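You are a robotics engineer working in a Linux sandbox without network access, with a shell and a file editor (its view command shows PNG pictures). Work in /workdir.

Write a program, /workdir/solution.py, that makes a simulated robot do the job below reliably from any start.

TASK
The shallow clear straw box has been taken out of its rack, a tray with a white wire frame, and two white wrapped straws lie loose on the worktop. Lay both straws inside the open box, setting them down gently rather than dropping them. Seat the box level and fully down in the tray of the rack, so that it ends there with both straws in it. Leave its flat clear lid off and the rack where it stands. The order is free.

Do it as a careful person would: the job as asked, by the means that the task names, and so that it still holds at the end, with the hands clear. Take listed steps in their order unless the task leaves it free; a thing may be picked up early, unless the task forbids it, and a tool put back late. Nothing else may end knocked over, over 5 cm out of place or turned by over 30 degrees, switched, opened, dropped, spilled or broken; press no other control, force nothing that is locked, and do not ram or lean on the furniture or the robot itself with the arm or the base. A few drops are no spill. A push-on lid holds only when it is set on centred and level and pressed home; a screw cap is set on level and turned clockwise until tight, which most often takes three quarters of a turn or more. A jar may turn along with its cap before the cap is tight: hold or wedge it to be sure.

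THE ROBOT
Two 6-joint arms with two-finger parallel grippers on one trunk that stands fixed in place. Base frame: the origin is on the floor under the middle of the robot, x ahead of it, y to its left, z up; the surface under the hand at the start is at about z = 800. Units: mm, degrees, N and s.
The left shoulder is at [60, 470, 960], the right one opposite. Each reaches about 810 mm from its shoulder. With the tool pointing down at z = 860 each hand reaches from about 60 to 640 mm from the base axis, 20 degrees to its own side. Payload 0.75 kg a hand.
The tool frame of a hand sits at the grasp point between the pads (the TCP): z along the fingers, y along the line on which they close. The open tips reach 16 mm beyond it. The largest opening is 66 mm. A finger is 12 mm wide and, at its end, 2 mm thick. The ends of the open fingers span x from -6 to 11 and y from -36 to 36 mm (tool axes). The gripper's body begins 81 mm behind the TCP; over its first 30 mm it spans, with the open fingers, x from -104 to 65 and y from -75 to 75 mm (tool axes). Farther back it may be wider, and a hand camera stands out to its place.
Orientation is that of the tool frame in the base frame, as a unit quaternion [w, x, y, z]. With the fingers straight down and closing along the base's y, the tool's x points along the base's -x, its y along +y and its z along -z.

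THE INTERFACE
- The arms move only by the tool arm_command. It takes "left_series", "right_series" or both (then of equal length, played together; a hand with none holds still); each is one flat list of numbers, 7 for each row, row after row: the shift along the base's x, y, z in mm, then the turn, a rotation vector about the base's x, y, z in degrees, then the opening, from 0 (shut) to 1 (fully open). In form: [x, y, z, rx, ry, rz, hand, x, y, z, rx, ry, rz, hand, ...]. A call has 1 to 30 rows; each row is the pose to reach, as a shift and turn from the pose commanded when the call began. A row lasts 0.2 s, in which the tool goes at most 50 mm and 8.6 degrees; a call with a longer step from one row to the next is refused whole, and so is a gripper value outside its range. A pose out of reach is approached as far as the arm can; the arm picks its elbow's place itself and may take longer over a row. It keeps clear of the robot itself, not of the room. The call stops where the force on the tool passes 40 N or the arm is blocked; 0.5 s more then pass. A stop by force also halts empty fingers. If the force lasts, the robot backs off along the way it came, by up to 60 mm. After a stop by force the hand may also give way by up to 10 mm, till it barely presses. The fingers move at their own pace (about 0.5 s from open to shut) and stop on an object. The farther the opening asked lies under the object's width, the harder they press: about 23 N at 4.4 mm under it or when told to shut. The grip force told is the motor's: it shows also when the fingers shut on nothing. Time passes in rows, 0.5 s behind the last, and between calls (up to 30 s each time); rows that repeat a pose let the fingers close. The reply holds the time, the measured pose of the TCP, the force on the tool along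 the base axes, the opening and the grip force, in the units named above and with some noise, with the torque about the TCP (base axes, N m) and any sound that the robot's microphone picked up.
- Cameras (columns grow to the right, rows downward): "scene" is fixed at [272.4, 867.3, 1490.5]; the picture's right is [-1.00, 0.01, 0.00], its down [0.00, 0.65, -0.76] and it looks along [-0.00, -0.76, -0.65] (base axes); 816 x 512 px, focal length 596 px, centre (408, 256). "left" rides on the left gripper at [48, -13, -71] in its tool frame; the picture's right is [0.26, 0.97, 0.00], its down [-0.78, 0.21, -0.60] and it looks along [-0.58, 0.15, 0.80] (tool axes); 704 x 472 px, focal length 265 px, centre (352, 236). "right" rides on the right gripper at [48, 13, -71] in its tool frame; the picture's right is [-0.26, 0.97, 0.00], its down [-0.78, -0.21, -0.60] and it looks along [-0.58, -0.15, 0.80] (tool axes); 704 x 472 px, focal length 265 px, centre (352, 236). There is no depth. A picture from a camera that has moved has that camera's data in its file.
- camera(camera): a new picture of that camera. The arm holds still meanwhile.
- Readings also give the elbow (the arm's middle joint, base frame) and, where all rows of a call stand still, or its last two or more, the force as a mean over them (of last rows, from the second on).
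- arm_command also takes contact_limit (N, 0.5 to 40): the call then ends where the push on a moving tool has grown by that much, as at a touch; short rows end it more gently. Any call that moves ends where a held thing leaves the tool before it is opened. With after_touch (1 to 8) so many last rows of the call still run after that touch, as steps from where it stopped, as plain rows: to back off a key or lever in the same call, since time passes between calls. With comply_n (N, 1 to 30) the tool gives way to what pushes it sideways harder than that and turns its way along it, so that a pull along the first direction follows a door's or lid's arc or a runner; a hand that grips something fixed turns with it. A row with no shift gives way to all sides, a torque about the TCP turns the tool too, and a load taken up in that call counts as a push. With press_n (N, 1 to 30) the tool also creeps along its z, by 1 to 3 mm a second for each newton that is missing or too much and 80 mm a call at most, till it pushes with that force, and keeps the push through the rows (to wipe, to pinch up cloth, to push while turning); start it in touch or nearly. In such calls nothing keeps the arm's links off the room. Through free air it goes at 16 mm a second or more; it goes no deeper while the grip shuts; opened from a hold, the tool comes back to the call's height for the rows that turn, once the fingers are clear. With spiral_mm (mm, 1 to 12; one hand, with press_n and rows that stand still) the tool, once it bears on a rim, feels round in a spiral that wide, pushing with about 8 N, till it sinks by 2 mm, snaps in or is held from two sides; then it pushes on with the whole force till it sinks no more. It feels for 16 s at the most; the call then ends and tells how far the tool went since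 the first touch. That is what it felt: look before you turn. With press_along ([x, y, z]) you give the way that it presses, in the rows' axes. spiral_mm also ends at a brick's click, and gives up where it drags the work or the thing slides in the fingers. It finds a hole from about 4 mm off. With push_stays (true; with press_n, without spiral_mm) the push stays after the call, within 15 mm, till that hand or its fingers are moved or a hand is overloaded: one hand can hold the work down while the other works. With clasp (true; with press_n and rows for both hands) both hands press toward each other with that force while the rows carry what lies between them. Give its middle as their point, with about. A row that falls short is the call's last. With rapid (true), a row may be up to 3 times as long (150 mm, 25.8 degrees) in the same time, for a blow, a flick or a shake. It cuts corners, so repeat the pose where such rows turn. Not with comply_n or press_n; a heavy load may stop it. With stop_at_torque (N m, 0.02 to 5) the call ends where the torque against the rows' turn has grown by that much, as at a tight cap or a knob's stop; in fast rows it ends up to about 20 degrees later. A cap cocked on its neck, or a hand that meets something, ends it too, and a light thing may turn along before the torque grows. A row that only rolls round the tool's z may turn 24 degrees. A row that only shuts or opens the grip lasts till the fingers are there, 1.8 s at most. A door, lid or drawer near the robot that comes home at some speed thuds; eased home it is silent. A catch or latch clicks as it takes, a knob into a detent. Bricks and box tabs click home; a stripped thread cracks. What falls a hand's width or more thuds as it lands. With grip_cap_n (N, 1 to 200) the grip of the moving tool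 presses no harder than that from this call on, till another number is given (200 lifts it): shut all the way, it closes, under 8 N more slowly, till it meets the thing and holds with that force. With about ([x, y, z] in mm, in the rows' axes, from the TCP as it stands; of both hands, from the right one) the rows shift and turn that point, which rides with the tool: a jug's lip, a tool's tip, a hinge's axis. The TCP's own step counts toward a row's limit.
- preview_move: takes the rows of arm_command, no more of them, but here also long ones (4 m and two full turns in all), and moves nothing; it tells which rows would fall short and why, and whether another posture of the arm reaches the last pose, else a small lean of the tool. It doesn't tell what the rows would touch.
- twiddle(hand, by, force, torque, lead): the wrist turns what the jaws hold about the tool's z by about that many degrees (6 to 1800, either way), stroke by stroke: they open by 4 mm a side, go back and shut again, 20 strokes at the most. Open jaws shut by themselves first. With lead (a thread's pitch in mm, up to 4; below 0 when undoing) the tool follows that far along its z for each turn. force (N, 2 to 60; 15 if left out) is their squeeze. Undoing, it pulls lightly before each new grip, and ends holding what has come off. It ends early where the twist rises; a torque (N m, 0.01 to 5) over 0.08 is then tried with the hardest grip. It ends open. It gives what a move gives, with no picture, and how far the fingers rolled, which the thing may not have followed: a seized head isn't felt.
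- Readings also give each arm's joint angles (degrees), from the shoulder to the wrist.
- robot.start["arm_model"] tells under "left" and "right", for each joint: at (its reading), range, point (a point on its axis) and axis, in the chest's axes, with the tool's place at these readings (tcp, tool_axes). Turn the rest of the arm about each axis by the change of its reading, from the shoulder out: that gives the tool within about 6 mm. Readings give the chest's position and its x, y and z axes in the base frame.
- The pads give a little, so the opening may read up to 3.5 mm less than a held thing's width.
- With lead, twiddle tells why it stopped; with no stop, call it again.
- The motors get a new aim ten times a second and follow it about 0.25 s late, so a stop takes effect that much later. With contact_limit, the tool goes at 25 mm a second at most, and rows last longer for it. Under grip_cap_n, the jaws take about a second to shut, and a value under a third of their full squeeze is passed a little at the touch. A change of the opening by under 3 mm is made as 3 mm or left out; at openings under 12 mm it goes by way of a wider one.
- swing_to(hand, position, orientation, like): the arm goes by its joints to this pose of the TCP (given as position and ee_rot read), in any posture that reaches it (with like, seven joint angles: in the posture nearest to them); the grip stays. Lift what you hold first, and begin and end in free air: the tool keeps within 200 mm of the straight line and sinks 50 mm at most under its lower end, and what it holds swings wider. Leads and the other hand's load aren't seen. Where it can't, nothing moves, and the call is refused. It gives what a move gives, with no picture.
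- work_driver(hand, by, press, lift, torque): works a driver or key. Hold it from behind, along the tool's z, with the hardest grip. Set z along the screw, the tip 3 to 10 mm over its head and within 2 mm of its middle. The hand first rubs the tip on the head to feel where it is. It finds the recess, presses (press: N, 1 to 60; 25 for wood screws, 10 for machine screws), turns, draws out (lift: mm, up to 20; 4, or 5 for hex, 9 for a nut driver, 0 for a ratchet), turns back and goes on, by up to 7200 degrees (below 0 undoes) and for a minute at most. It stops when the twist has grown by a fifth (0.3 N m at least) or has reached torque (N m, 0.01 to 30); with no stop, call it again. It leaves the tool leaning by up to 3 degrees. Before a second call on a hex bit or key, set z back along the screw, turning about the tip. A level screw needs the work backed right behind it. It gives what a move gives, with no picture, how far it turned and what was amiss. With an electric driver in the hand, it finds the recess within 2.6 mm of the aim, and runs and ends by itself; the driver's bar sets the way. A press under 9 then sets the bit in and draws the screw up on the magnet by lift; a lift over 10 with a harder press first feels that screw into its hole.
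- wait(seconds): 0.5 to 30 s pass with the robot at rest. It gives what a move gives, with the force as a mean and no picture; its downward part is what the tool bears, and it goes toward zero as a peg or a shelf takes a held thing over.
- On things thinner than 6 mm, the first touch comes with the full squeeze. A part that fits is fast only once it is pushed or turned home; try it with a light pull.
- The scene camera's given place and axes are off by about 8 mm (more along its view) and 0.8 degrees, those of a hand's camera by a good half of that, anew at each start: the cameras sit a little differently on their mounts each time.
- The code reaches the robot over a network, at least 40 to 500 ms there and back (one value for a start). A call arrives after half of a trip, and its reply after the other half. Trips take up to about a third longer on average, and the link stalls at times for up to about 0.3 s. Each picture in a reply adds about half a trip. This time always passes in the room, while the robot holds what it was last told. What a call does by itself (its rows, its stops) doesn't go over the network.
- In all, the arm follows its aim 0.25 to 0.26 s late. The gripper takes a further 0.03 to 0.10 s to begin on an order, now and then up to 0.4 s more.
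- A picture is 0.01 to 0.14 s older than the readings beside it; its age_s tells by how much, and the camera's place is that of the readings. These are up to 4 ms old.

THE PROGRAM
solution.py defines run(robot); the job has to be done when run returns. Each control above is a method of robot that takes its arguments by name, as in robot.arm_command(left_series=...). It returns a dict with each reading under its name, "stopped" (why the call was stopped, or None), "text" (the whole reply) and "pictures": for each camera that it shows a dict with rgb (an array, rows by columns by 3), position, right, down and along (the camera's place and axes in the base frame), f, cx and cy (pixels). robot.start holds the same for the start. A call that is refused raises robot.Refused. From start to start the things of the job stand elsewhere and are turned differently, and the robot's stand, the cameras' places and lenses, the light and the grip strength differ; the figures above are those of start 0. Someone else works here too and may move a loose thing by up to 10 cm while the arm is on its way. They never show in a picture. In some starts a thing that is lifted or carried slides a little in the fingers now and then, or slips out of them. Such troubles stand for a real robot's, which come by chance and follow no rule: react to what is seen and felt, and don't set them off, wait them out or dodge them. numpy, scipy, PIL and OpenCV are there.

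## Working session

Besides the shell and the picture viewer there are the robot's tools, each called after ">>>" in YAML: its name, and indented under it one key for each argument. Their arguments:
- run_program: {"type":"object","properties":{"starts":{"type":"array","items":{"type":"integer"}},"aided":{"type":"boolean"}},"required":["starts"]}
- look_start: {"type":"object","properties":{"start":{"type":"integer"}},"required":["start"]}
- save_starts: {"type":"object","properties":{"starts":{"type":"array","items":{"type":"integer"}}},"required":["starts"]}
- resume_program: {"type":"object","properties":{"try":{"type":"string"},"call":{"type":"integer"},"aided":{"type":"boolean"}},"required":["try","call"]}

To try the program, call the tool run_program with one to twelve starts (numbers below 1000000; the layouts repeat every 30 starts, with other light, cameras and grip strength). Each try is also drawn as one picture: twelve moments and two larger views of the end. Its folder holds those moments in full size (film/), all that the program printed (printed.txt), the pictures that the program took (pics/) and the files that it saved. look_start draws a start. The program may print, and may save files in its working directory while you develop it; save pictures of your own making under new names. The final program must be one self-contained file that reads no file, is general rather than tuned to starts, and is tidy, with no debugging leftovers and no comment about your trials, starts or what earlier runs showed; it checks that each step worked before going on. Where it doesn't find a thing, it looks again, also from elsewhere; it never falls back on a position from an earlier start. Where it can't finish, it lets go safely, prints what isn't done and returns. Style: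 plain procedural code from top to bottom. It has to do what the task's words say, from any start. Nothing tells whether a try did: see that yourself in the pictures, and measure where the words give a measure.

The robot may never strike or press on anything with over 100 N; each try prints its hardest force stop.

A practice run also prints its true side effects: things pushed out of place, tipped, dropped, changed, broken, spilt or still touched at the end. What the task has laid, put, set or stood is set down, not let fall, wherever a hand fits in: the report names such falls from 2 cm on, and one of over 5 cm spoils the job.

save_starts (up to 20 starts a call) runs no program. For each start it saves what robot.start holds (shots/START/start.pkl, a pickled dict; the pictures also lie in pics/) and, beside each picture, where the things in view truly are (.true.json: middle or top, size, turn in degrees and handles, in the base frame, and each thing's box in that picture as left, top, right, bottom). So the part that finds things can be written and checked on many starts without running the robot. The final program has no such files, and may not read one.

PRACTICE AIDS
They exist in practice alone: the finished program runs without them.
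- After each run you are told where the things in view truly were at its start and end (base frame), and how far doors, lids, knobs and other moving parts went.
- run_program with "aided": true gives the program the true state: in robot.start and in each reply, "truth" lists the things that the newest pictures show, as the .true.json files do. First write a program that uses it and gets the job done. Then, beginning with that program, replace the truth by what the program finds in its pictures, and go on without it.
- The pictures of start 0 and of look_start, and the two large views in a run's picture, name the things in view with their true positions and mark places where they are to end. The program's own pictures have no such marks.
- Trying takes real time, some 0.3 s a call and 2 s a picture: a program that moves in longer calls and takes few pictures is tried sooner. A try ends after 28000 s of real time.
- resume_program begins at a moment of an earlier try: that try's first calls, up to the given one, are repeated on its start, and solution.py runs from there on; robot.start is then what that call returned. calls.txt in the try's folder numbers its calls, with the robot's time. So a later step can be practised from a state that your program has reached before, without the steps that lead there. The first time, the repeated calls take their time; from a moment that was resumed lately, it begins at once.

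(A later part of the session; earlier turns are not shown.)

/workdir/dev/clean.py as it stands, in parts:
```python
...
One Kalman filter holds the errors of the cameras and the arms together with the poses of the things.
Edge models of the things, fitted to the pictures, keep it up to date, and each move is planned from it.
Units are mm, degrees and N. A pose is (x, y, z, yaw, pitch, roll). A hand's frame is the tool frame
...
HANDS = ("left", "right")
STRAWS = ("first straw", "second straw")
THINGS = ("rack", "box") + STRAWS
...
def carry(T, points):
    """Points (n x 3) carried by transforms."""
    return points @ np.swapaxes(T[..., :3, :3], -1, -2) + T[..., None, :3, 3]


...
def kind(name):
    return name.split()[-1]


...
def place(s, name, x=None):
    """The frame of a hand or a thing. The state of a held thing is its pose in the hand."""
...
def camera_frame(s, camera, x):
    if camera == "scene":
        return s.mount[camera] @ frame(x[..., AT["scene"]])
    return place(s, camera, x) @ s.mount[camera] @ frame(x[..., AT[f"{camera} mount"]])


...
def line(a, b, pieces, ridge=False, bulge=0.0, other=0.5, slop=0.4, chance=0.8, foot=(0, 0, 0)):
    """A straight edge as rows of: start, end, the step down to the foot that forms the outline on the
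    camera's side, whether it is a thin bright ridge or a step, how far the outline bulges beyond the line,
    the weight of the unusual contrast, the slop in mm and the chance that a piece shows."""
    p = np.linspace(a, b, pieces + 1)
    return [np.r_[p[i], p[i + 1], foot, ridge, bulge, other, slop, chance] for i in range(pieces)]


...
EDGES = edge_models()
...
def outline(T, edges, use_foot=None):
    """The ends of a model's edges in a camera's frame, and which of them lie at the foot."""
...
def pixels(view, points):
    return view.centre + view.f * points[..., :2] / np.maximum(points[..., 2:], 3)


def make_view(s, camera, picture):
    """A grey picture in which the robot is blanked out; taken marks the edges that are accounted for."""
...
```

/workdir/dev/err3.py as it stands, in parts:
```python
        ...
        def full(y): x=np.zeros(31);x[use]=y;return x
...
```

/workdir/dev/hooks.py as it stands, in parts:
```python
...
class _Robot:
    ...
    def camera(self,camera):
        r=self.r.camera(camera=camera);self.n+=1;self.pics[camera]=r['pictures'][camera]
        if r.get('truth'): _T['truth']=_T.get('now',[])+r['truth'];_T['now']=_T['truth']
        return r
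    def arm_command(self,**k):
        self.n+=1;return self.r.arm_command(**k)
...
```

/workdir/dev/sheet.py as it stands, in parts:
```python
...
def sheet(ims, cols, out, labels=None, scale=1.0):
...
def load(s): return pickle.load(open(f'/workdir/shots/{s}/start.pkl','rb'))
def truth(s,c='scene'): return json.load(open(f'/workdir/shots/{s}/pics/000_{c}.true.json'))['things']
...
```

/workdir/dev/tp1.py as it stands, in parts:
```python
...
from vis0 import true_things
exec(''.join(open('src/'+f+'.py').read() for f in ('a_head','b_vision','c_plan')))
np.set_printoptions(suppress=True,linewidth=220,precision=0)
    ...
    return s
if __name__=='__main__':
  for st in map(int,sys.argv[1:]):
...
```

```bash
cd /workdir && export OMP_NUM_THREADS=1 OPENBLAS_NUM_THREADS=1 && cat > dev/lk.py <<'EOF'
import sys,time,pickle,glob,copy; sys.path.insert(0,'/workdir/dev')
from sheet import sheet
exec(''.join(open('/workdir/src/'+f+'.py').read() for f in ('a_head','b_vision','c_plan','d_move','e_job')))
np.set_printoptions(suppress=True,linewidth=220,precision=1)
def rundir(r):
    a,_,b=str(r).partition('s'); return sorted(glob.glob('/workdir/runs/%03d_start%s'%(int(a),b or '*')))[0]
def looks(r): return pickle.load(open(rundir(r)+'/looks.pkl','rb'))
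def pics(L): return {c:{**p,'rgb':cv2.imdecode(p['rgb'],1)[...,::-1].copy()} for c,p in L['pics'].items()}
def state(L,when='before'):
    s=SimpleNamespace(**copy.deepcopy(L[when]));P=pics(L)
    s.robot=SimpleNamespace(camera=lambda camera:{'pictures':P});return s
COL={'rack':(0,200,255),'box':(0,255,0),'first straw':(255,0,0),'second straw':(255,0,255),'left':(255,255,0),'right':(255,255,0)}
def drawfit(im,s,v,n,x,col,txt='',k=1,o=(0,0)):
    e=outline(inv(camera_frame(s,v.camera,x))@place(s,n,x),EDGES[kind(n)])[0];e=e[e[...,2].min(1)>15];uv=(pixels(v,e)+.5-o)*k-.5
    for a,b in uv:
        if max(np.abs(a).max(),np.abs(b).max())>1e4: continue
        a,b=a+(b-a)*.3,a+(b-a)*.7;cv2.line(im,(a*16).astype(int),(b*16).astype(int),col,1,cv2.LINE_AA,4)
    if len(uv) and txt:cv2.putText(im,txt,uv[0,0].astype(int),0,.45,col,1,cv2.LINE_AA)
def shot(L,c,s=None,draw=True,focus=None):
    s=s or state(L,'after');p=pics(L)[c];v=make_view(s,c,p);im=p['rgb'];k,o=1,(0,0)
    if focus:
        m=pixels(v,carry(inv(camera_frame(s,c,s.x))@place(s,focus),np.array([[0,0,15.]])))[0];k=3 if c=='scene' else 2
        w,h=704//k,472//k;o=np.clip(m-[w/2,h/2],0,[im.shape[1]-w,im.shape[0]-h]).astype(int)
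        im=cv2.resize(im[o[1]:o[1]+h,o[0]:o[0]+w],None,fx=k,fy=k,interpolation=cv2.INTER_CUBIC)
    im=np.ascontiguousarray(im)
    if draw:
        for n in s.known: drawfit(im,s,v,n,s.x,COL[n],k=k,o=o)
    return im
if __name__=='__main__':
    A=sys.argv[1:];draw='-n' not in A;focus=next((a[2:] for a in A if a.startswith('-f')),None)
    focus={'1':STRAWS[0],'2':STRAWS[1]}.get(focus,focus);ims=[];lab=[]
    for a in A:
        if a[0]=='-': continue
        r,items=a.split(':');LL=looks(r)
        for it in items.split(','):
            i=int(it.rstrip('lrs'));L=LL[i]
            for c in L['cameras']:
                if it[-1].isdigit() or c[0] in it: ims.append(shot(L,c,draw=draw,focus=focus));lab.append('%s %d %s'%(r,i,c))
    sheet(ims,2 if len(ims)<7 else 3,'/workdir/dev/v.png',lab,1 if len(ims)<7 else .75)
EOF
python dev/lk.py 8:3l,7l,10l,13lr,18l
```

```text
(no output)
```

View /workdir/dev/v.png

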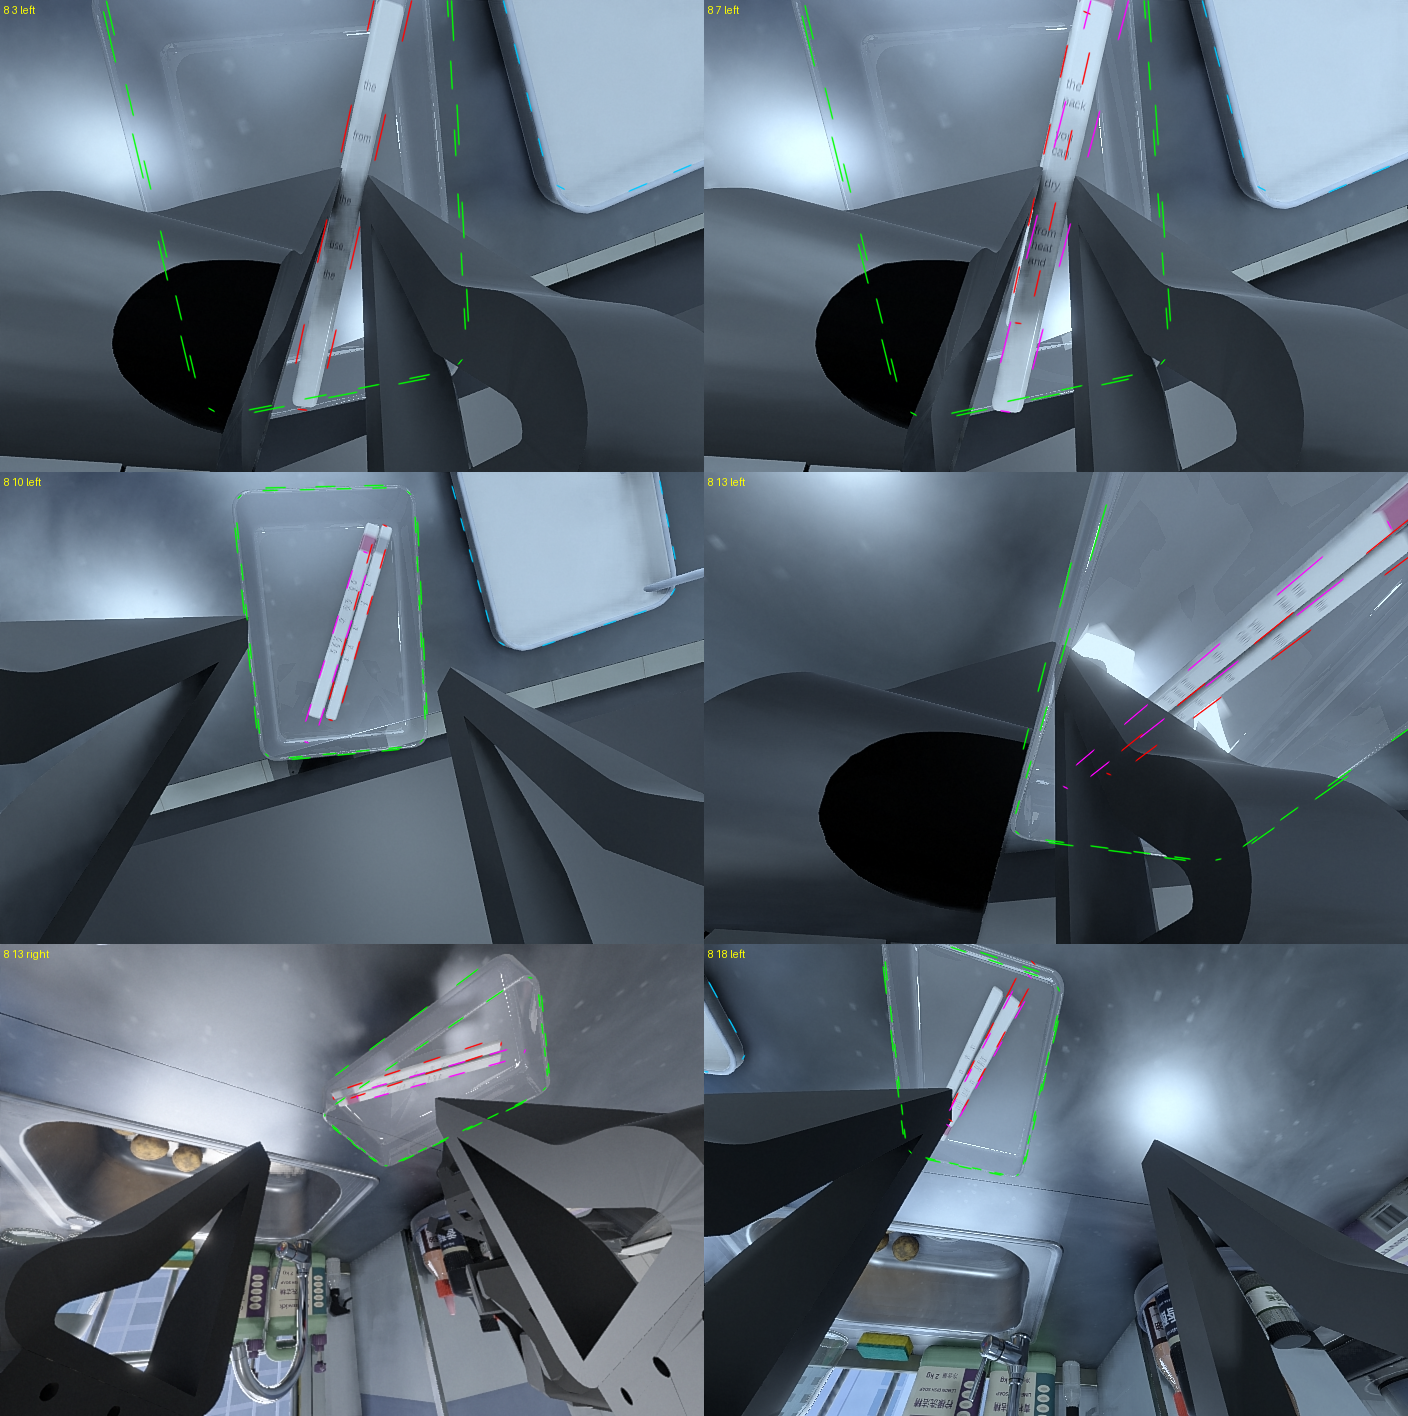

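```bash
cd /workdir && python - <<'EOF'
import sys; sys.path.insert(0,'dev')
from sheet import *
from collections import Counter
C=Counter()
for st in range(40):
    T=truth(st)
    C[tuple(sorted((t['name'],tuple(t['size'])) for t in T if 'straw' in t['name'] and 'lid' not in t['name'] and 'size' in t))]+=1
for k,v in C.items(): print(v,k)
print([t for t in truth(15) if 'straw' in t['name'] or 'rack' in t['name']])
EOF
head -20 runs/008_start15/calls.txt | cut -c1-250; cat dev/fr*.py 2>/dev/null | head -5
```

```text
40 (('clear straw box', (120.0, 178.0, 40.0)), ('wrapped straw', (12.0, 158.0, 6.0)), ('wrapped straw', (12.0, 158.0, 6.0)))
[{'name': 'wrapped straw', 'centre': [348.0, 89.0, 803.0], 'size': [12.0, 158.0, 6.0], 'yaw': -108.0, 'tilt': 0, 'foot_top_z': [800.0, 806.0], 'box': [476, 325, 521, 407]}, {'name': 'clear straw box', 'centre': [289.0, -94.0, 820.0], 'size': [120.0, 178.0, 40.0], 'yaw': -100.0, 'tilt': 0, 'foot_top_z': [800.0, 840.0], 'box': [313, 261, 429, 373]}, {'name': 'wrapped straw', 'centre': [413.0, 234.0, 803.0], 'size': [12.0, 158.0, 6.0], 'yaw': -77.0, 'tilt': 0, 'foot_top_z': [800.0, 806.0], 'box': [590, 364, 641, 467]}, {'name': 'cup rack', 'top': [343.0, -292.0, 804.0], 'size': [142.0, 188.0], 'yaw': 93.0}, {'name': 'cup rack', 'centre': [321.0, -293.0, 904.0], 'size': [154.0, 244.0, 208.0], 'yaw': 93.0, 'tilt': 0, 'foot_top_z': [800.0, 1008.0], 'box': [133, 164, 297, 391]}]
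1 2.6 s arm_command
2 5.2 s arm_command
3 9.2 s arm_command
4 12.8 s arm_command
5 12.9 s camera
6 13.0 s camera
7 13.2 s camera
8 35.3 s arm_command
9 35.3 s camera
10 35.5 s camera
11 39.2 s arm_command
12 39.3 s camera
13 39.4 s camera
14 41.5 s arm_command
15 43.4 s arm_command
16 45.2 s arm_command
17 47.0 s arm_command
18 49.1 s arm_command
19 51.1 s arm_command
20 54.3 s arm_command
```

```bash
cd /workdir && export OMP_NUM_THREADS=1 OPENBLAS_NUM_THREADS=1 && python dev/lk.py -n -fbox 8:4ls,10ls,14ls
```

```text
(no output)
```

View /workdir/dev/v.png

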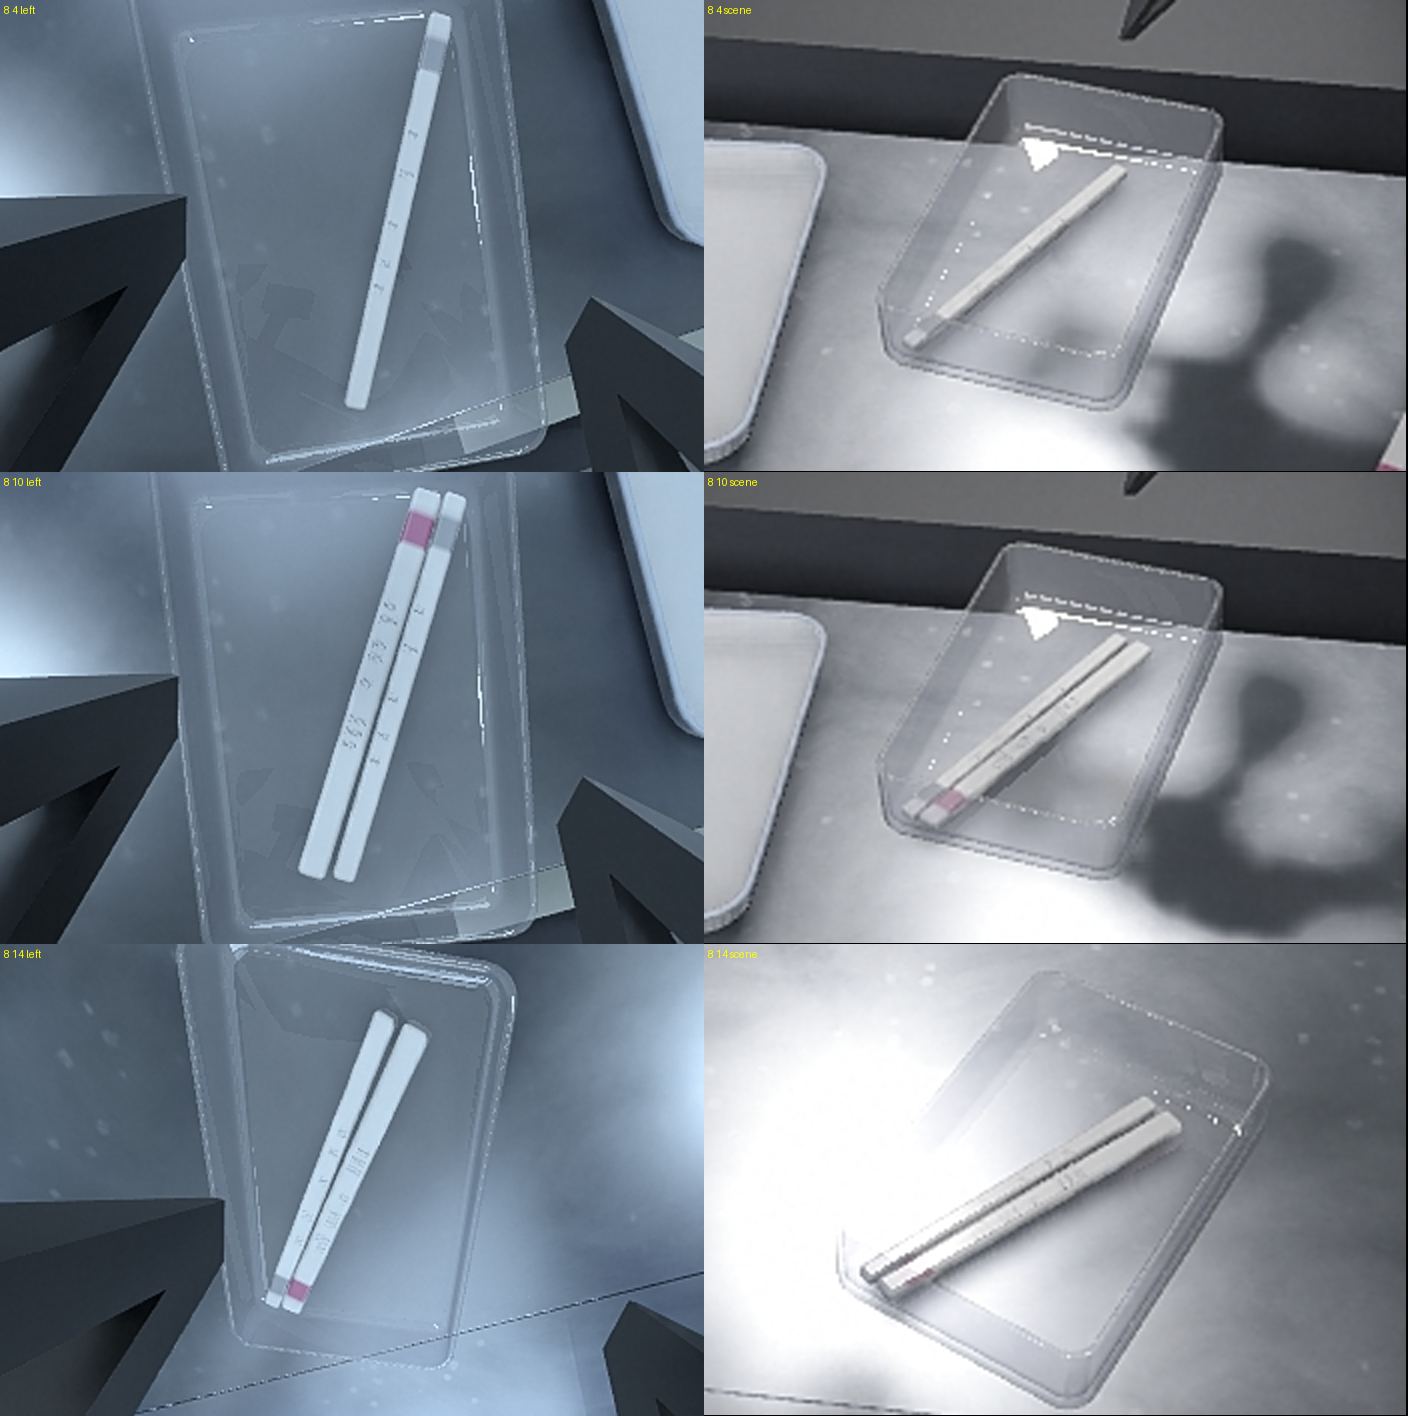

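```bash
cd /workdir && export OMP_NUM_THREADS=1 OPENBLAS_NUM_THREADS=1 && cat > dev/m1.py <<'EOF'
import sys; sys.path.insert(0,'dev')
from lk import *
LL=looks(8);ims=[]
def rect(i,c,n,z,hx,hy,k):
    L=LL[i];s=state(L,'after');p=pics(L)[c];v=make_view(s,c,p)
    T=inv(camera_frame(s,c,s.x))@place(s,n)
    Y,X=np.meshgrid(np.arange(-hy*k,hy*k)/k,np.arange(-hx*k,hx*k)/k)
    uv=pixels(v,carry(T,np.c_[X.ravel(),Y.ravel(),np.full(X.size,z)])).reshape(*X.shape,2).astype(np.float32)
    im=cv2.remap(p['rgb'],uv,None,cv2.INTER_CUBIC)
    for y in range(-80,81,10): im[:6+6*(y%40==0),(y+hy)*k]=(255,255,0)
    for x in range(-hx//5*5+5,hx,5): im[(x+hx)*k,:6+6*(x%20==0)]=(255,255,0)
    return im
for i,n in ((1,STRAWS[0]),(2,STRAWS[0]),(5,STRAWS[1]),(6,STRAWS[1]),(4,STRAWS[0])):
    im=rect(i,'left',n,5.5,12,90,7);ims.append(im)
    g=im.mean(2);pr=g[:,50*7:130*7].mean(1);d=np.gradient(pr);print(i,'sides',d.argmax()/7-12,d.argmin()/7-12)
    pr=ndimage.gaussian_filter1d(g[10*7:14*7].mean(0),3);d=np.gradient(pr)
    k=[j for j in range(1,len(d)-1) if abs(d[j])>1.2 and abs(d[j])>=abs(d[j-1]) and abs(d[j])>abs(d[j+1])];print('   along',[(round(j/7-90,1),round(d[j],1)) for j in k])
cv2.imwrite('dev/v.png',np.vstack(ims+[cv2.resize(rect(4,'left','box',3,65,90,7),None,fx=1,fy=1)])[...,::-1])
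EOF
python dev/m1.py
```

```text
1 sides -5.285714285714286 5.285714285714285
   along [(-77.6, np.float64(18.8)), (-68.3, np.float64(-2.4)), (-57.0, np.float64(2.8)), (-32.9, np.float64(-1.5)), (-30.7, np.float64(1.6)), (-18.1, np.float64(-1.5)), (2.7, np.float64(-1.3)), (20.1, np.float64(1.8)), (79.1, np.float64(-12.4))]
2 sides -5.571428571428571 5.857142857142858
   along [(-80.3, np.float64(7.6)), (-78.4, np.float64(12.9)), (-69.7, np.float64(-3.3)), (-57.3, np.float64(5.0)), (-33.4, np.float64(-1.6)), (-31.1, np.float64(1.4)), (-18.7, np.float64(-1.5)), (-16.0, np.float64(1.4)), (2.4, np.float64(-2.0)), (3.7, np.float64(1.2)), (17.4, np.float64(-1.7)), (19.7, np.float64(2.3)), (29.6, np.float64(1.2)), (78.1, np.float64(-15.2)), (86.4, np.float64(4.0))]
5 sides -6.142857142857143 5.428571428571427
   along [(-79.0, np.float64(5.9)), (-69.9, np.float64(-3.4)), (-58.0, np.float64(7.3)), (-34.4, np.float64(-1.9)), (-31.7, np.float64(1.5)), (-29.1, np.float64(-1.8)), (-26.9, np.float64(2.5)), (-19.1, np.float64(-1.3)), (-16.6, np.float64(1.5)), (-14.3, np.float64(-1.4)), (-13.3, np.float64(-1.7)), (-11.9, np.float64(2.1)), (-3.3, np.float64(-2.5)), (-1.7, np.float64(1.9)), (11.9, np.float64(-2.8)), (13.9, np.float64(2.1)), (17.6, np.float64(-1.9)), (19.4, np.float64(3.2)), (22.3, np.float64(-1.9)), (24.3, np.float64(3.1)), (79.0, np.float64(-15.2)), (80.6, np.float64(1.5))]
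6 sides -5.857142857142857 5.714285714285715
   along [(-84.1, np.float64(17.5)), (-78.9, np.float64(5.0)), (-70.1, np.float64(-4.2)), (-57.7, np.float64(6.4)), (-34.0, np.float64(-1.7)), (-31.6, np.float64(1.8)), (-28.6, np.float64(-1.5)), (-26.4, np.float64(2.7)), (-18.0, np.float64(-1.4)), (-16.6, np.float64(1.9)), (-13.9, np.float64(-1.2)), (-11.1, np.float64(1.5)), (-2.7, np.float64(-1.4)), (12.3, np.float64(-1.7)), (14.7, np.float64(1.9)), (17.4, np.float64(-1.9)), (19.9, np.float64(2.9)), (22.3, np.float64(-1.9)), (24.9, np.float64(2.1)), (79.0, np.float64(-4.8))]
4 sides -4.285714285714286 5.0
   along [(-78.0, np.float64(11.0)), (-76.6, np.float64(-1.5)), (-68.9, np.float64(-2.6)), (-57.0, np.float64(4.1)), (-33.7, np.float64(-2.5)), (-32.3, np.float64(1.9)), (-18.9, np.float64(-2.5)), (-17.4, np.float64(2.5)), (1.9, np.float64(-2.6)), (3.1, np.float64(2.2)), (16.6, np.float64(-1.3)), (19.4, np.float64(2.1)), (27.0, np.float64(-2.0)), (28.6, np.float64(1.8)), (78.1, np.float64(-7.5))]
```

View /workdir/dev/v.png

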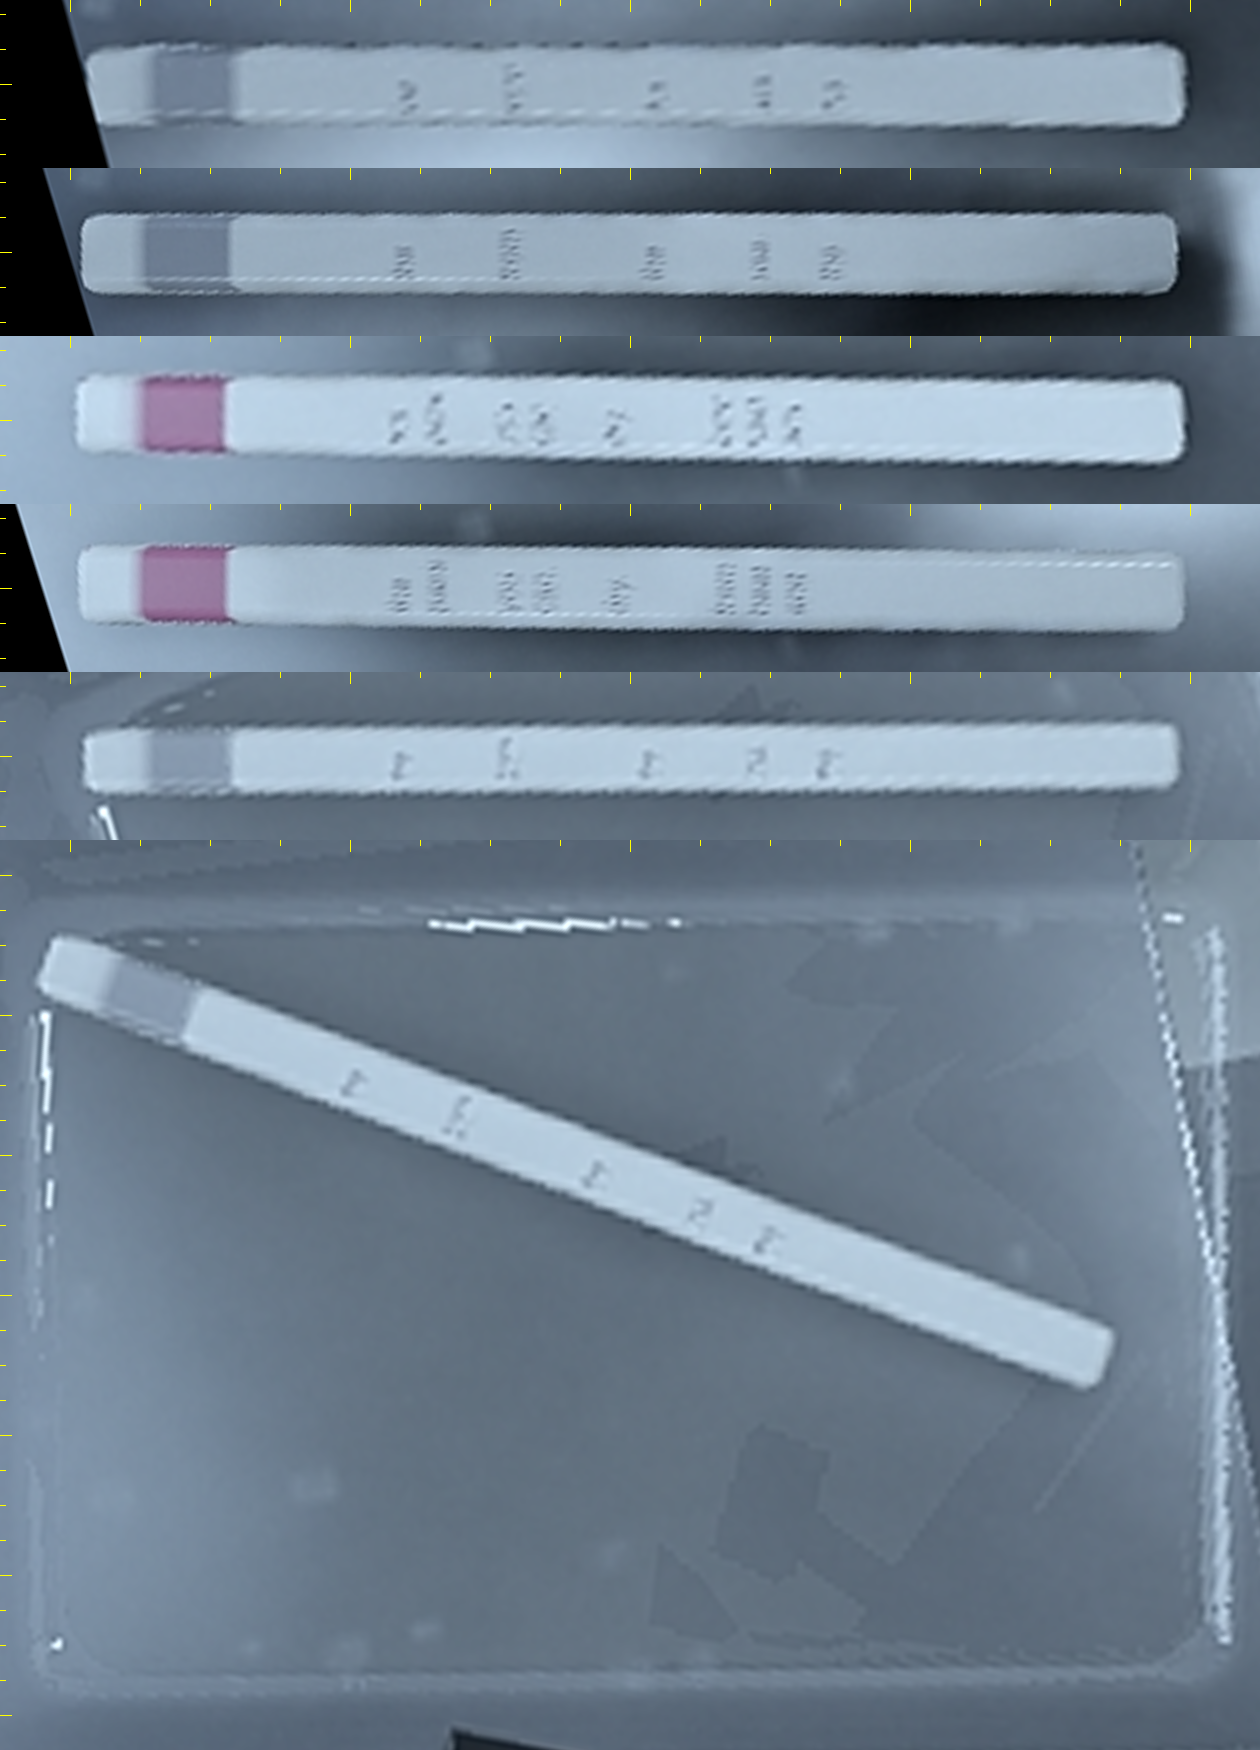

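```bash
cd /workdir && python - <<'EOF'
import sys; sys.path.insert(0,'dev')
from lk import *
LL=looks(8)
for i in (2,3,4,10,21):
    print(i,[{k:v for k,v in t.items() if k!='box'} for t in LL[i]['truth'] if t['name']=='wrapped straw'][:2])
for i in (2,3,7): print(LL[i]['before']['reply']['text'])
EOF
python dev/lk.py -n -f1 8:3l,4l 8:7l,8l,9l,21l
```

```text
2 [{'name': 'wrapped straw', 'centre': [348.0, 89.0, 803.0], 'size': [12.0, 158.0, 6.0], 'yaw': -108.0, 'tilt': 0, 'foot_top_z': [800.0, 806.0]}, {'name': 'wrapped straw', 'centre': [413.0, 234.0, 803.0], 'size': [12.0, 158.0, 6.0], 'yaw': -77.0, 'tilt': 0, 'foot_top_z': [800.0, 806.0]}]
3 [{'name': 'wrapped straw', 'centre': [348.0, 89.0, 803.0], 'size': [12.0, 158.0, 6.0], 'yaw': -108.0, 'tilt': 0, 'foot_top_z': [800.0, 806.0]}, {'name': 'wrapped straw', 'centre': [291.0, -112.0, 859.0], 'size': [12.0, 158.0, 6.0], 'yaw': -121.0, 'tilt': 1, 'foot_top_z': [856.0, 863.0]}]
4 [{'name': 'wrapped straw', 'centre': [348.0, 89.0, 803.0], 'size': [12.0, 158.0, 6.0], 'yaw': -108.0, 'tilt': 0, 'foot_top_z': [800.0, 806.0]}, {'name': 'wrapped straw', 'centre': [292.0, -114.0, 807.0], 'size': [12.0, 158.0, 6.0], 'yaw': -121.0, 'tilt': 0, 'foot_top_z': [804.0, 810.0]}]
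10 [{'name': 'wrapped straw', 'centre': [297.0, -103.0, 807.0], 'size': [12.0, 158.0, 6.0], 'yaw': -122.0, 'tilt': 0, 'foot_top_z': [804.0, 810.0]}, {'name': 'wrapped straw', 'centre': [292.0, -114.0, 807.0], 'size': [12.0, 158.0, 6.0], 'yaw': -121.0, 'tilt': 0, 'foot_top_z': [804.0, 810.0]}]
21 [{'name': 'wrapped straw', 'centre': [244.0, 380.0, 803.0], 'size': [12.0, 158.0, 6.0], 'yaw': -145.0, 'tilt': 0, 'foot_top_z': [800.0, 806.0]}, {'name': 'wrapped straw', 'centre': [237.0, 372.0, 803.0], 'size': [12.0, 158.0, 6.0], 'yaw': -145.0, 'tilt': 0, 'foot_top_z': [800.0, 806.0]}]
clock: 39.2
left_position: [403.9, 246.5, 856.6]
left_ee_rot: [-0.051, 0.958, 0.15, 0.237]
left_ft_force: [2.4, -2.9, -1.3]
left_wrist_torque: [0.25, 0.18, 0.2]
left_opening: 66.0
left_grasp_force: 0.1
left_joint angles: [45.1, 15.8, 0.0, 116.0, -39.0, 43.1, -89.3]
left_elbow: [157.9, 372.0, 1233.1]
right_position: [228.1, -401.6, 1094.4]
right_ee_rot: [0.112, -0.46, 0.878, 0.071]
right_ft_force: [0.1, 0.6, -0.6]
right_wrist_torque: [-0.04, -0.02, 0.0]
right_opening: 66.0
right_grasp_force: 0.2
right_joint angles: [9.1, -40.6, 0.0, 118.9, 11.8, 91.9, -44.8]
right_elbow: [-88.2, -493.9, 1227.0]
left joints allow a turn about the tool's z of: [80.0, -260.0]
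chest position: [0.1, 0.1, 960.0]
chest axes: [[1.0, 0.0, 0.0], [0.0, 1.0, 0.0], [0.0, 0.0, 1.0]]
clock: 66.0
left_position: [294.3, -93.2, 866.1]
left_ee_rot: [0.044, 0.947, -0.222, 0.227]
left_ft_force: [-1.4, 4.2, -2.4]
left_wrist_torque: [-0.15, 0.03, -0.04]
left_opening: 8.5
left_grasp_force: 5.5
left_joint angles: [73.9, 46.5, 0.0, 58.8, -23.6, 58.9, -123.2]
left_elbow: [132.0, 222.1, 1123.2]
right_position: [228.3, -401.8, 1095.1]
right_ee_rot: [0.113, -0.46, 0.878, 0.071]
right_ft_force: [1.0, 0.0, -1.8]
right_wrist_torque: [0.12, -0.17, 0.01]
right_opening: 66.0
right_grasp_force: 0.0
right_joint angles: [9.0, -40.6, 0.0, 118.8, 11.8, 92.0, -44.9]
right_elbow: [-88.1, -494.1, 1227.0]
left joints allow a turn about the tool's z of: [50.0, -290.0]
chest position: [0.1, 0.1, 960.0]
chest axes: [[1.0, 0.0, 0.0], [0.0, 1.0, 0.0], [0.0, 0.0, 1.0]]
clock: 118.4
left_position: [291.9, -91.9, 866.0]
left_ee_rot: [0.053, 0.947, -0.218, 0.228]
left_ft_force: [0.4, -2.4, -1.8]
left_wrist_torque: [-0.1, 0.05, -0.03]
left_opening: 10.5
left_grasp_force: 5.1
left_joint angles: [74.0, 45.3, 0.0, 61.1, -23.8, 56.9, -121.9]
left_elbow: [131.0, 225.1, 1128.9]
right_position: [228.6, -401.7, 1095.2]
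right_ee_rot: [0.112, -0.459, 0.879, 0.07]
right_ft_force: [0.7, -0.1, 0.2]
right_wrist_torque: [0.04, 0.04, -0.01]
right_opening: 66.0
right_grasp_force: 0.1
right_joint angles: [9.1, -40.6, 0.0, 118.8, 11.7, 91.9, -44.7]
right_elbow: [-88.0, -493.9, 1226.0]
left joints allow a turn about the tool's z of: [50.0, -290.0]
chest position: [0.1, 0.1, 960.0]
chest axes: [[1.0, 0.0, 0.0], [0.0, 1.0, 0.0], [0.0, 0.0, 1.0]]
```

View /workdir/dev/v.png

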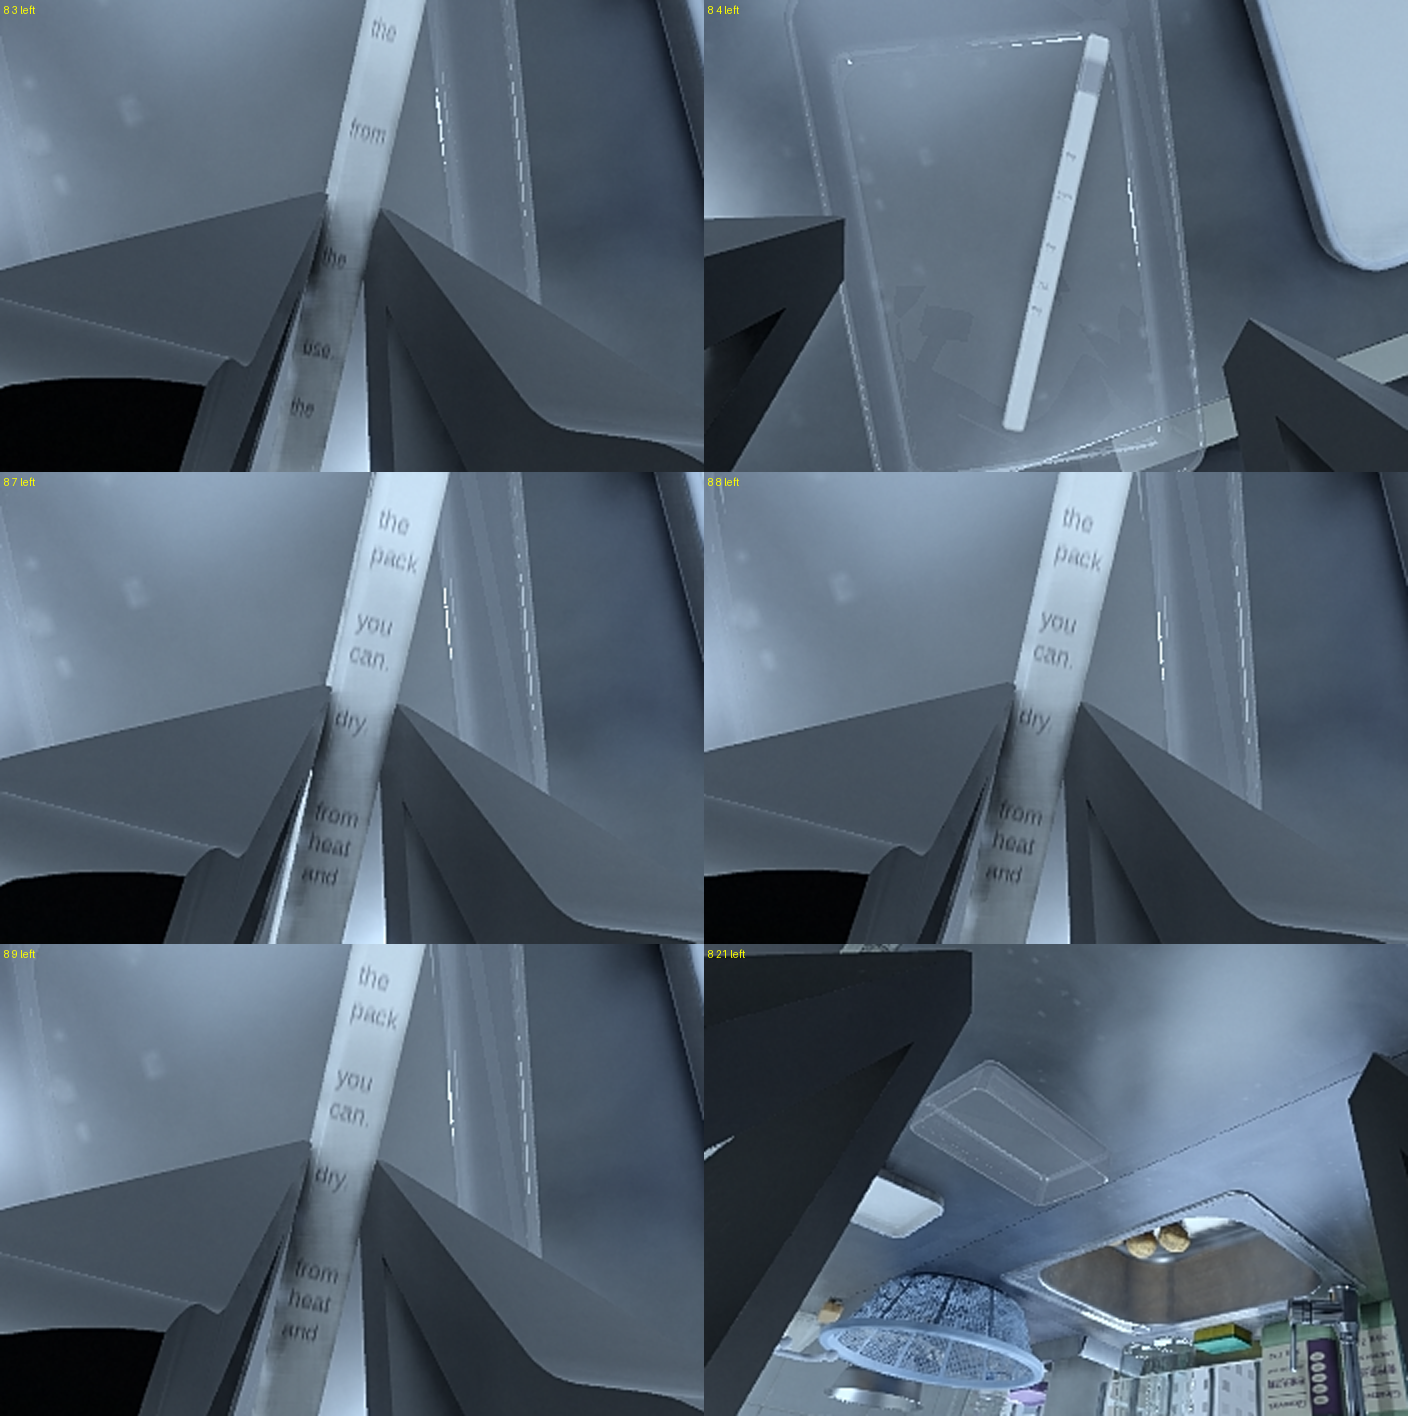

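```bash
cd /workdir && cat > solution.py <<'EOF'
def run(robot):
    def f(op,cap,n):
        r=robot.arm_command(left_series=[0,0,0,0,0,0,op/66]*n,grip_cap_n=cap)
        print(op,cap,'->',r['left_opening'],r['left_grasp_force'],r['clock'],r['stopped'],r['text'].split('clock')[0][:100])
    for cap in (2,3,3,3,4,4,4,5,5,3,6,3,7,3,7,3):
        f(0,cap,6)
        robot.arm_command(left_series=[0,0,0,0,0,0,30/66]*2,grip_cap_n=200)
EOF
```

```text
(no output)
```

>>> resume_program:
  try: "008_start15"
  call: 19
  aided: true

```text
start 15: the program ran to its end; ended at 122 s after 32 calls; force stops 0; side effects: straw broken; picture: runs/009_start15/film.png
truly, at the start (base frame, mm): wrapped straw middle [348.0, 89.0, 803.0], turned -108.0 degrees; clear straw box middle [289.0, -94.0, 820.0], turned -100.0 degrees; wrapped straw middle [413.0, 234.0, 803.0], turned -77.0 degrees; cup rack top [343.0, -292.0, 804.0], turned 93.0 degrees; cup rack middle [321.0, -293.0, 904.0], turned 93.0 degrees
truly, at the end (base frame, mm): wrapped straw middle [348.0, 89.0, 803.0], turned -108.0 degrees; clear straw box middle [289.0, -94.0, 820.0], turned -100.0 degrees; wrapped straw middle [414.0, 233.0, 803.0], turned -77.0 degrees; cup rack top [343.0, -292.0, 804.0], turned 93.0 degrees; sesame oil bottle middle [616.0, 341.0, 870.0], turned -30.0 degrees; bottle cap middle [616.0, 341.0, 917.0], turned -30.0 degrees; top left unit drawer middle [349.0, 455.0, 689.0], slid to 0.0 (shut 0.0, open 273.0); vinegar bottle middle [671.0, 299.0, 880.0], turned -20.0 degrees; chilli oil bottle middle [663.0, 356.0, 877.0], turned -50.0 degrees; cup rack middle [321.0, -293.0, 904.0], turned 93.0 degrees; pepper jar middle [638.0, 428.0, 863.0],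 turned -90.0 degrees; bottle cap middle [663.0, 356.0, 930.0], turned -50.0 degrees; bottle cap middle [671.0, 299.0, 954.0], turned -20.0 degrees; jar lid middle [638.0, 428.0, 902.0], turned -90.0 degrees; turntable tray middle [691.0, 378.0, 820.0], turned to -0.0 degrees (shut 0.0, open 360.0); glove box middle [450.0, 550.0, 821.0], turned -90.0 degrees
truly, parts that move: top left unit drawer slides from 0 (shut) to 273 (open) mm: 0 at the start, 0 to 0 on the way, 0 at the end; turntable tray turns from 0 (shut) to 360 (open) degrees: -0 at the start, -0 to -0 on the way, -0 at the end
0 2 -> 7.5 18.7 54.3 None 
0 3 -> 8.3 5.0 58.6 None 
0 3 -> 7.5 18.4 63.2 None 
0 3 -> 8.2 4.7 67.5 None 
0 4 -> 8.2 5.4 71.8 None 
0 4 -> 8.2 5.4 76.2 None 
0 4 -> 8.2 6.0 80.5 None 
0 5 -> 8.2 6.2 84.8 None 
0 5 -> 8.2 5.4 89.6 None 
0 3 -> 7.0 3.7 93.9 None 
0 6 -> 7.0 3.9 98.2 None 
0 3 -> 7.0 3.2 102.6 None 
0 7 -> 6.5 8.3 107.1 None 
0 3 -> 7.0 4.3 111.6 None 
0 7 -> 6.0 18.1 116.0 None 
0 3 -> 7.0 3.8 120.5 None
```

```bash
cd /workdir && cat > solution.py <<'EOF'
def run(robot):
    def f(ops,cap):
        r=robot.arm_command(left_series=[v for op in ops for v in [0,0,0,0,0,0,op/66]],grip_cap_n=cap)
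        w=robot.wait(seconds=1)
        print(ops,cap,'->',r['left_opening'],r['left_grasp_force'],'then',w['left_opening'],w['left_grasp_force'],r['clock'])
    for op in (13,12,11.5,11,10.5,11.5,10,11.5,9.5,11.5,9,11.5,8.5,11.5):
        f([op+4,op+4,op,op],200)
        robot.arm_command(left_series=[0,0,0,0,0,0,30/66]*2,grip_cap_n=200)
EOF
```

```text
(no output)
```

>>> resume_program:
  try: "008_start15"
  call: 19

```text
start 15: the program ran to its end; ended at 119 s after 42 calls; force stops 0; side effects: none; picture: runs/010_start15/film.png
truly, at the start (base frame, mm): wrapped straw middle [348.0, 89.0, 803.0], turned -108.0 degrees; clear straw box middle [289.0, -94.0, 820.0], turned -100.0 degrees; wrapped straw middle [413.0, 234.0, 803.0], turned -77.0 degrees; cup rack top [343.0, -292.0, 804.0], turned 93.0 degrees; cup rack middle [321.0, -293.0, 904.0], turned 93.0 degrees
truly, at the end (base frame, mm): wrapped straw middle [348.0, 89.0, 803.0], turned -108.0 degrees; clear straw box middle [289.0, -94.0, 820.0], turned -100.0 degrees; wrapped straw middle [416.0, 234.0, 803.0], turned -77.0 degrees; cup rack top [343.0, -292.0, 804.0], turned 93.0 degrees; sesame oil bottle middle [616.0, 341.0, 870.0], turned -30.0 degrees; bottle cap middle [616.0, 341.0, 917.0], turned -30.0 degrees; vinegar bottle middle [671.0, 299.0, 880.0], turned -20.0 degrees; chilli oil bottle middle [663.0, 356.0, 877.0], turned -50.0 degrees; cup rack middle [321.0, -293.0, 904.0], turned 93.0 degrees; pepper jar middle [638.0, 428.0, 863.0], turned -90.0 degrees; bottle cap middle [663.0, 356.0, 930.0], turned -50.0 degrees; bottle cap middle [671.0, 299.0, 954.0], turned -20.0 degrees; jar lid middle [638.0, 428.0, 902.0], turned -90.0 degrees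; turntable tray middle [691.0, 378.0, 820.0], turned to -0.0 degrees (shut 0.0, open 360.0); spice turntable middle [691.0, 378.0, 805.0], turned -90.0 degrees; glove box middle [450.0, 550.0, 821.0], turned -90.0 degrees
truly, parts that move: turntable tray turns from 0 (shut) to 360 (open) degrees: -0 at the start, -0 to -0 on the way, -0 at the end
[17, 17, 13, 13] 200 -> 12.9 0.1 then 12.9 0.0 52.7
[16, 16, 12, 12] 200 -> 12.1 0.1 then 12.1 0.0 57.0
[15.5, 15.5, 11.5, 11.5] 200 -> 11.2 0.6 then 11.2 1.0 61.5
[15, 15, 11, 11] 200 -> 11.6 0.9 then 11.6 0.2 70.5
[14.5, 14.5, 10.5, 10.5] 200 -> 10.9 0.6 then 11.1 1.2 75.4
[15.5, 15.5, 11.5, 11.5] 200 -> 12.1 0.1 then 12.1 0.0 79.8
[14, 14, 10, 10] 200 -> 10.7 0.8 then 10.0 2.4 84.6
[15.5, 15.5, 11.5, 11.5] 200 -> 11.1 0.1 then 11.1 0.0 88.9
[13.5, 13.5, 9.5, 9.5] 200 -> 9.0 13.5 then 10.0 2.3 93.2
[15.5, 15.5, 11.5, 11.5] 200 -> 11.1 0.0 then 11.1 0.1 97.3
[13, 13, 9, 9] 200 -> 9.5 5.5 then 9.5 5.1 101.8
[15.5, 15.5, 11.5, 11.5] 200 -> 11.6 0.0 then 11.6 0.0 106.1
[12.5, 12.5, 8.5, 8.5] 200 -> 12.2 0.0 then 8.8 4.1 111.5
[15.5, 15.5, 11.5, 11.5] 200 -> 11.9 0.0 then 11.9 0.1 116.0
```

```bash
cd /workdir && cat > solution.py <<'EOF'
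import cv2, numpy as np
def run(robot):
    def go(ops):
        return robot.arm_command(left_series=[v for op in ops for v in [0,0,0,0,0,0,op/66]])
    def pic(n):
        go([40,40]);cv2.imwrite('g%s.png'%n,robot.camera(camera='left')['pictures']['left']['rgb'][...,::-1])
    pic('00')
    for k,(a,op) in enumerate(((18,10.5),(30,10.5),(18,10),(30,10),(18,9.5),(30,9.5),(18,9))):
        o=[]
        for _ in range(5):
            go([a,a]);r=go([op]);w=go([op,op])
            o.append('%.1f/%.1f>%.1f/%.1f'%(r['left_opening'],r['left_grasp_force'],w['left_opening'],w['left_grasp_force']))
        print(a,op,*o);pic('%02d'%(k+1))
EOF
```

```text
(no output)
```

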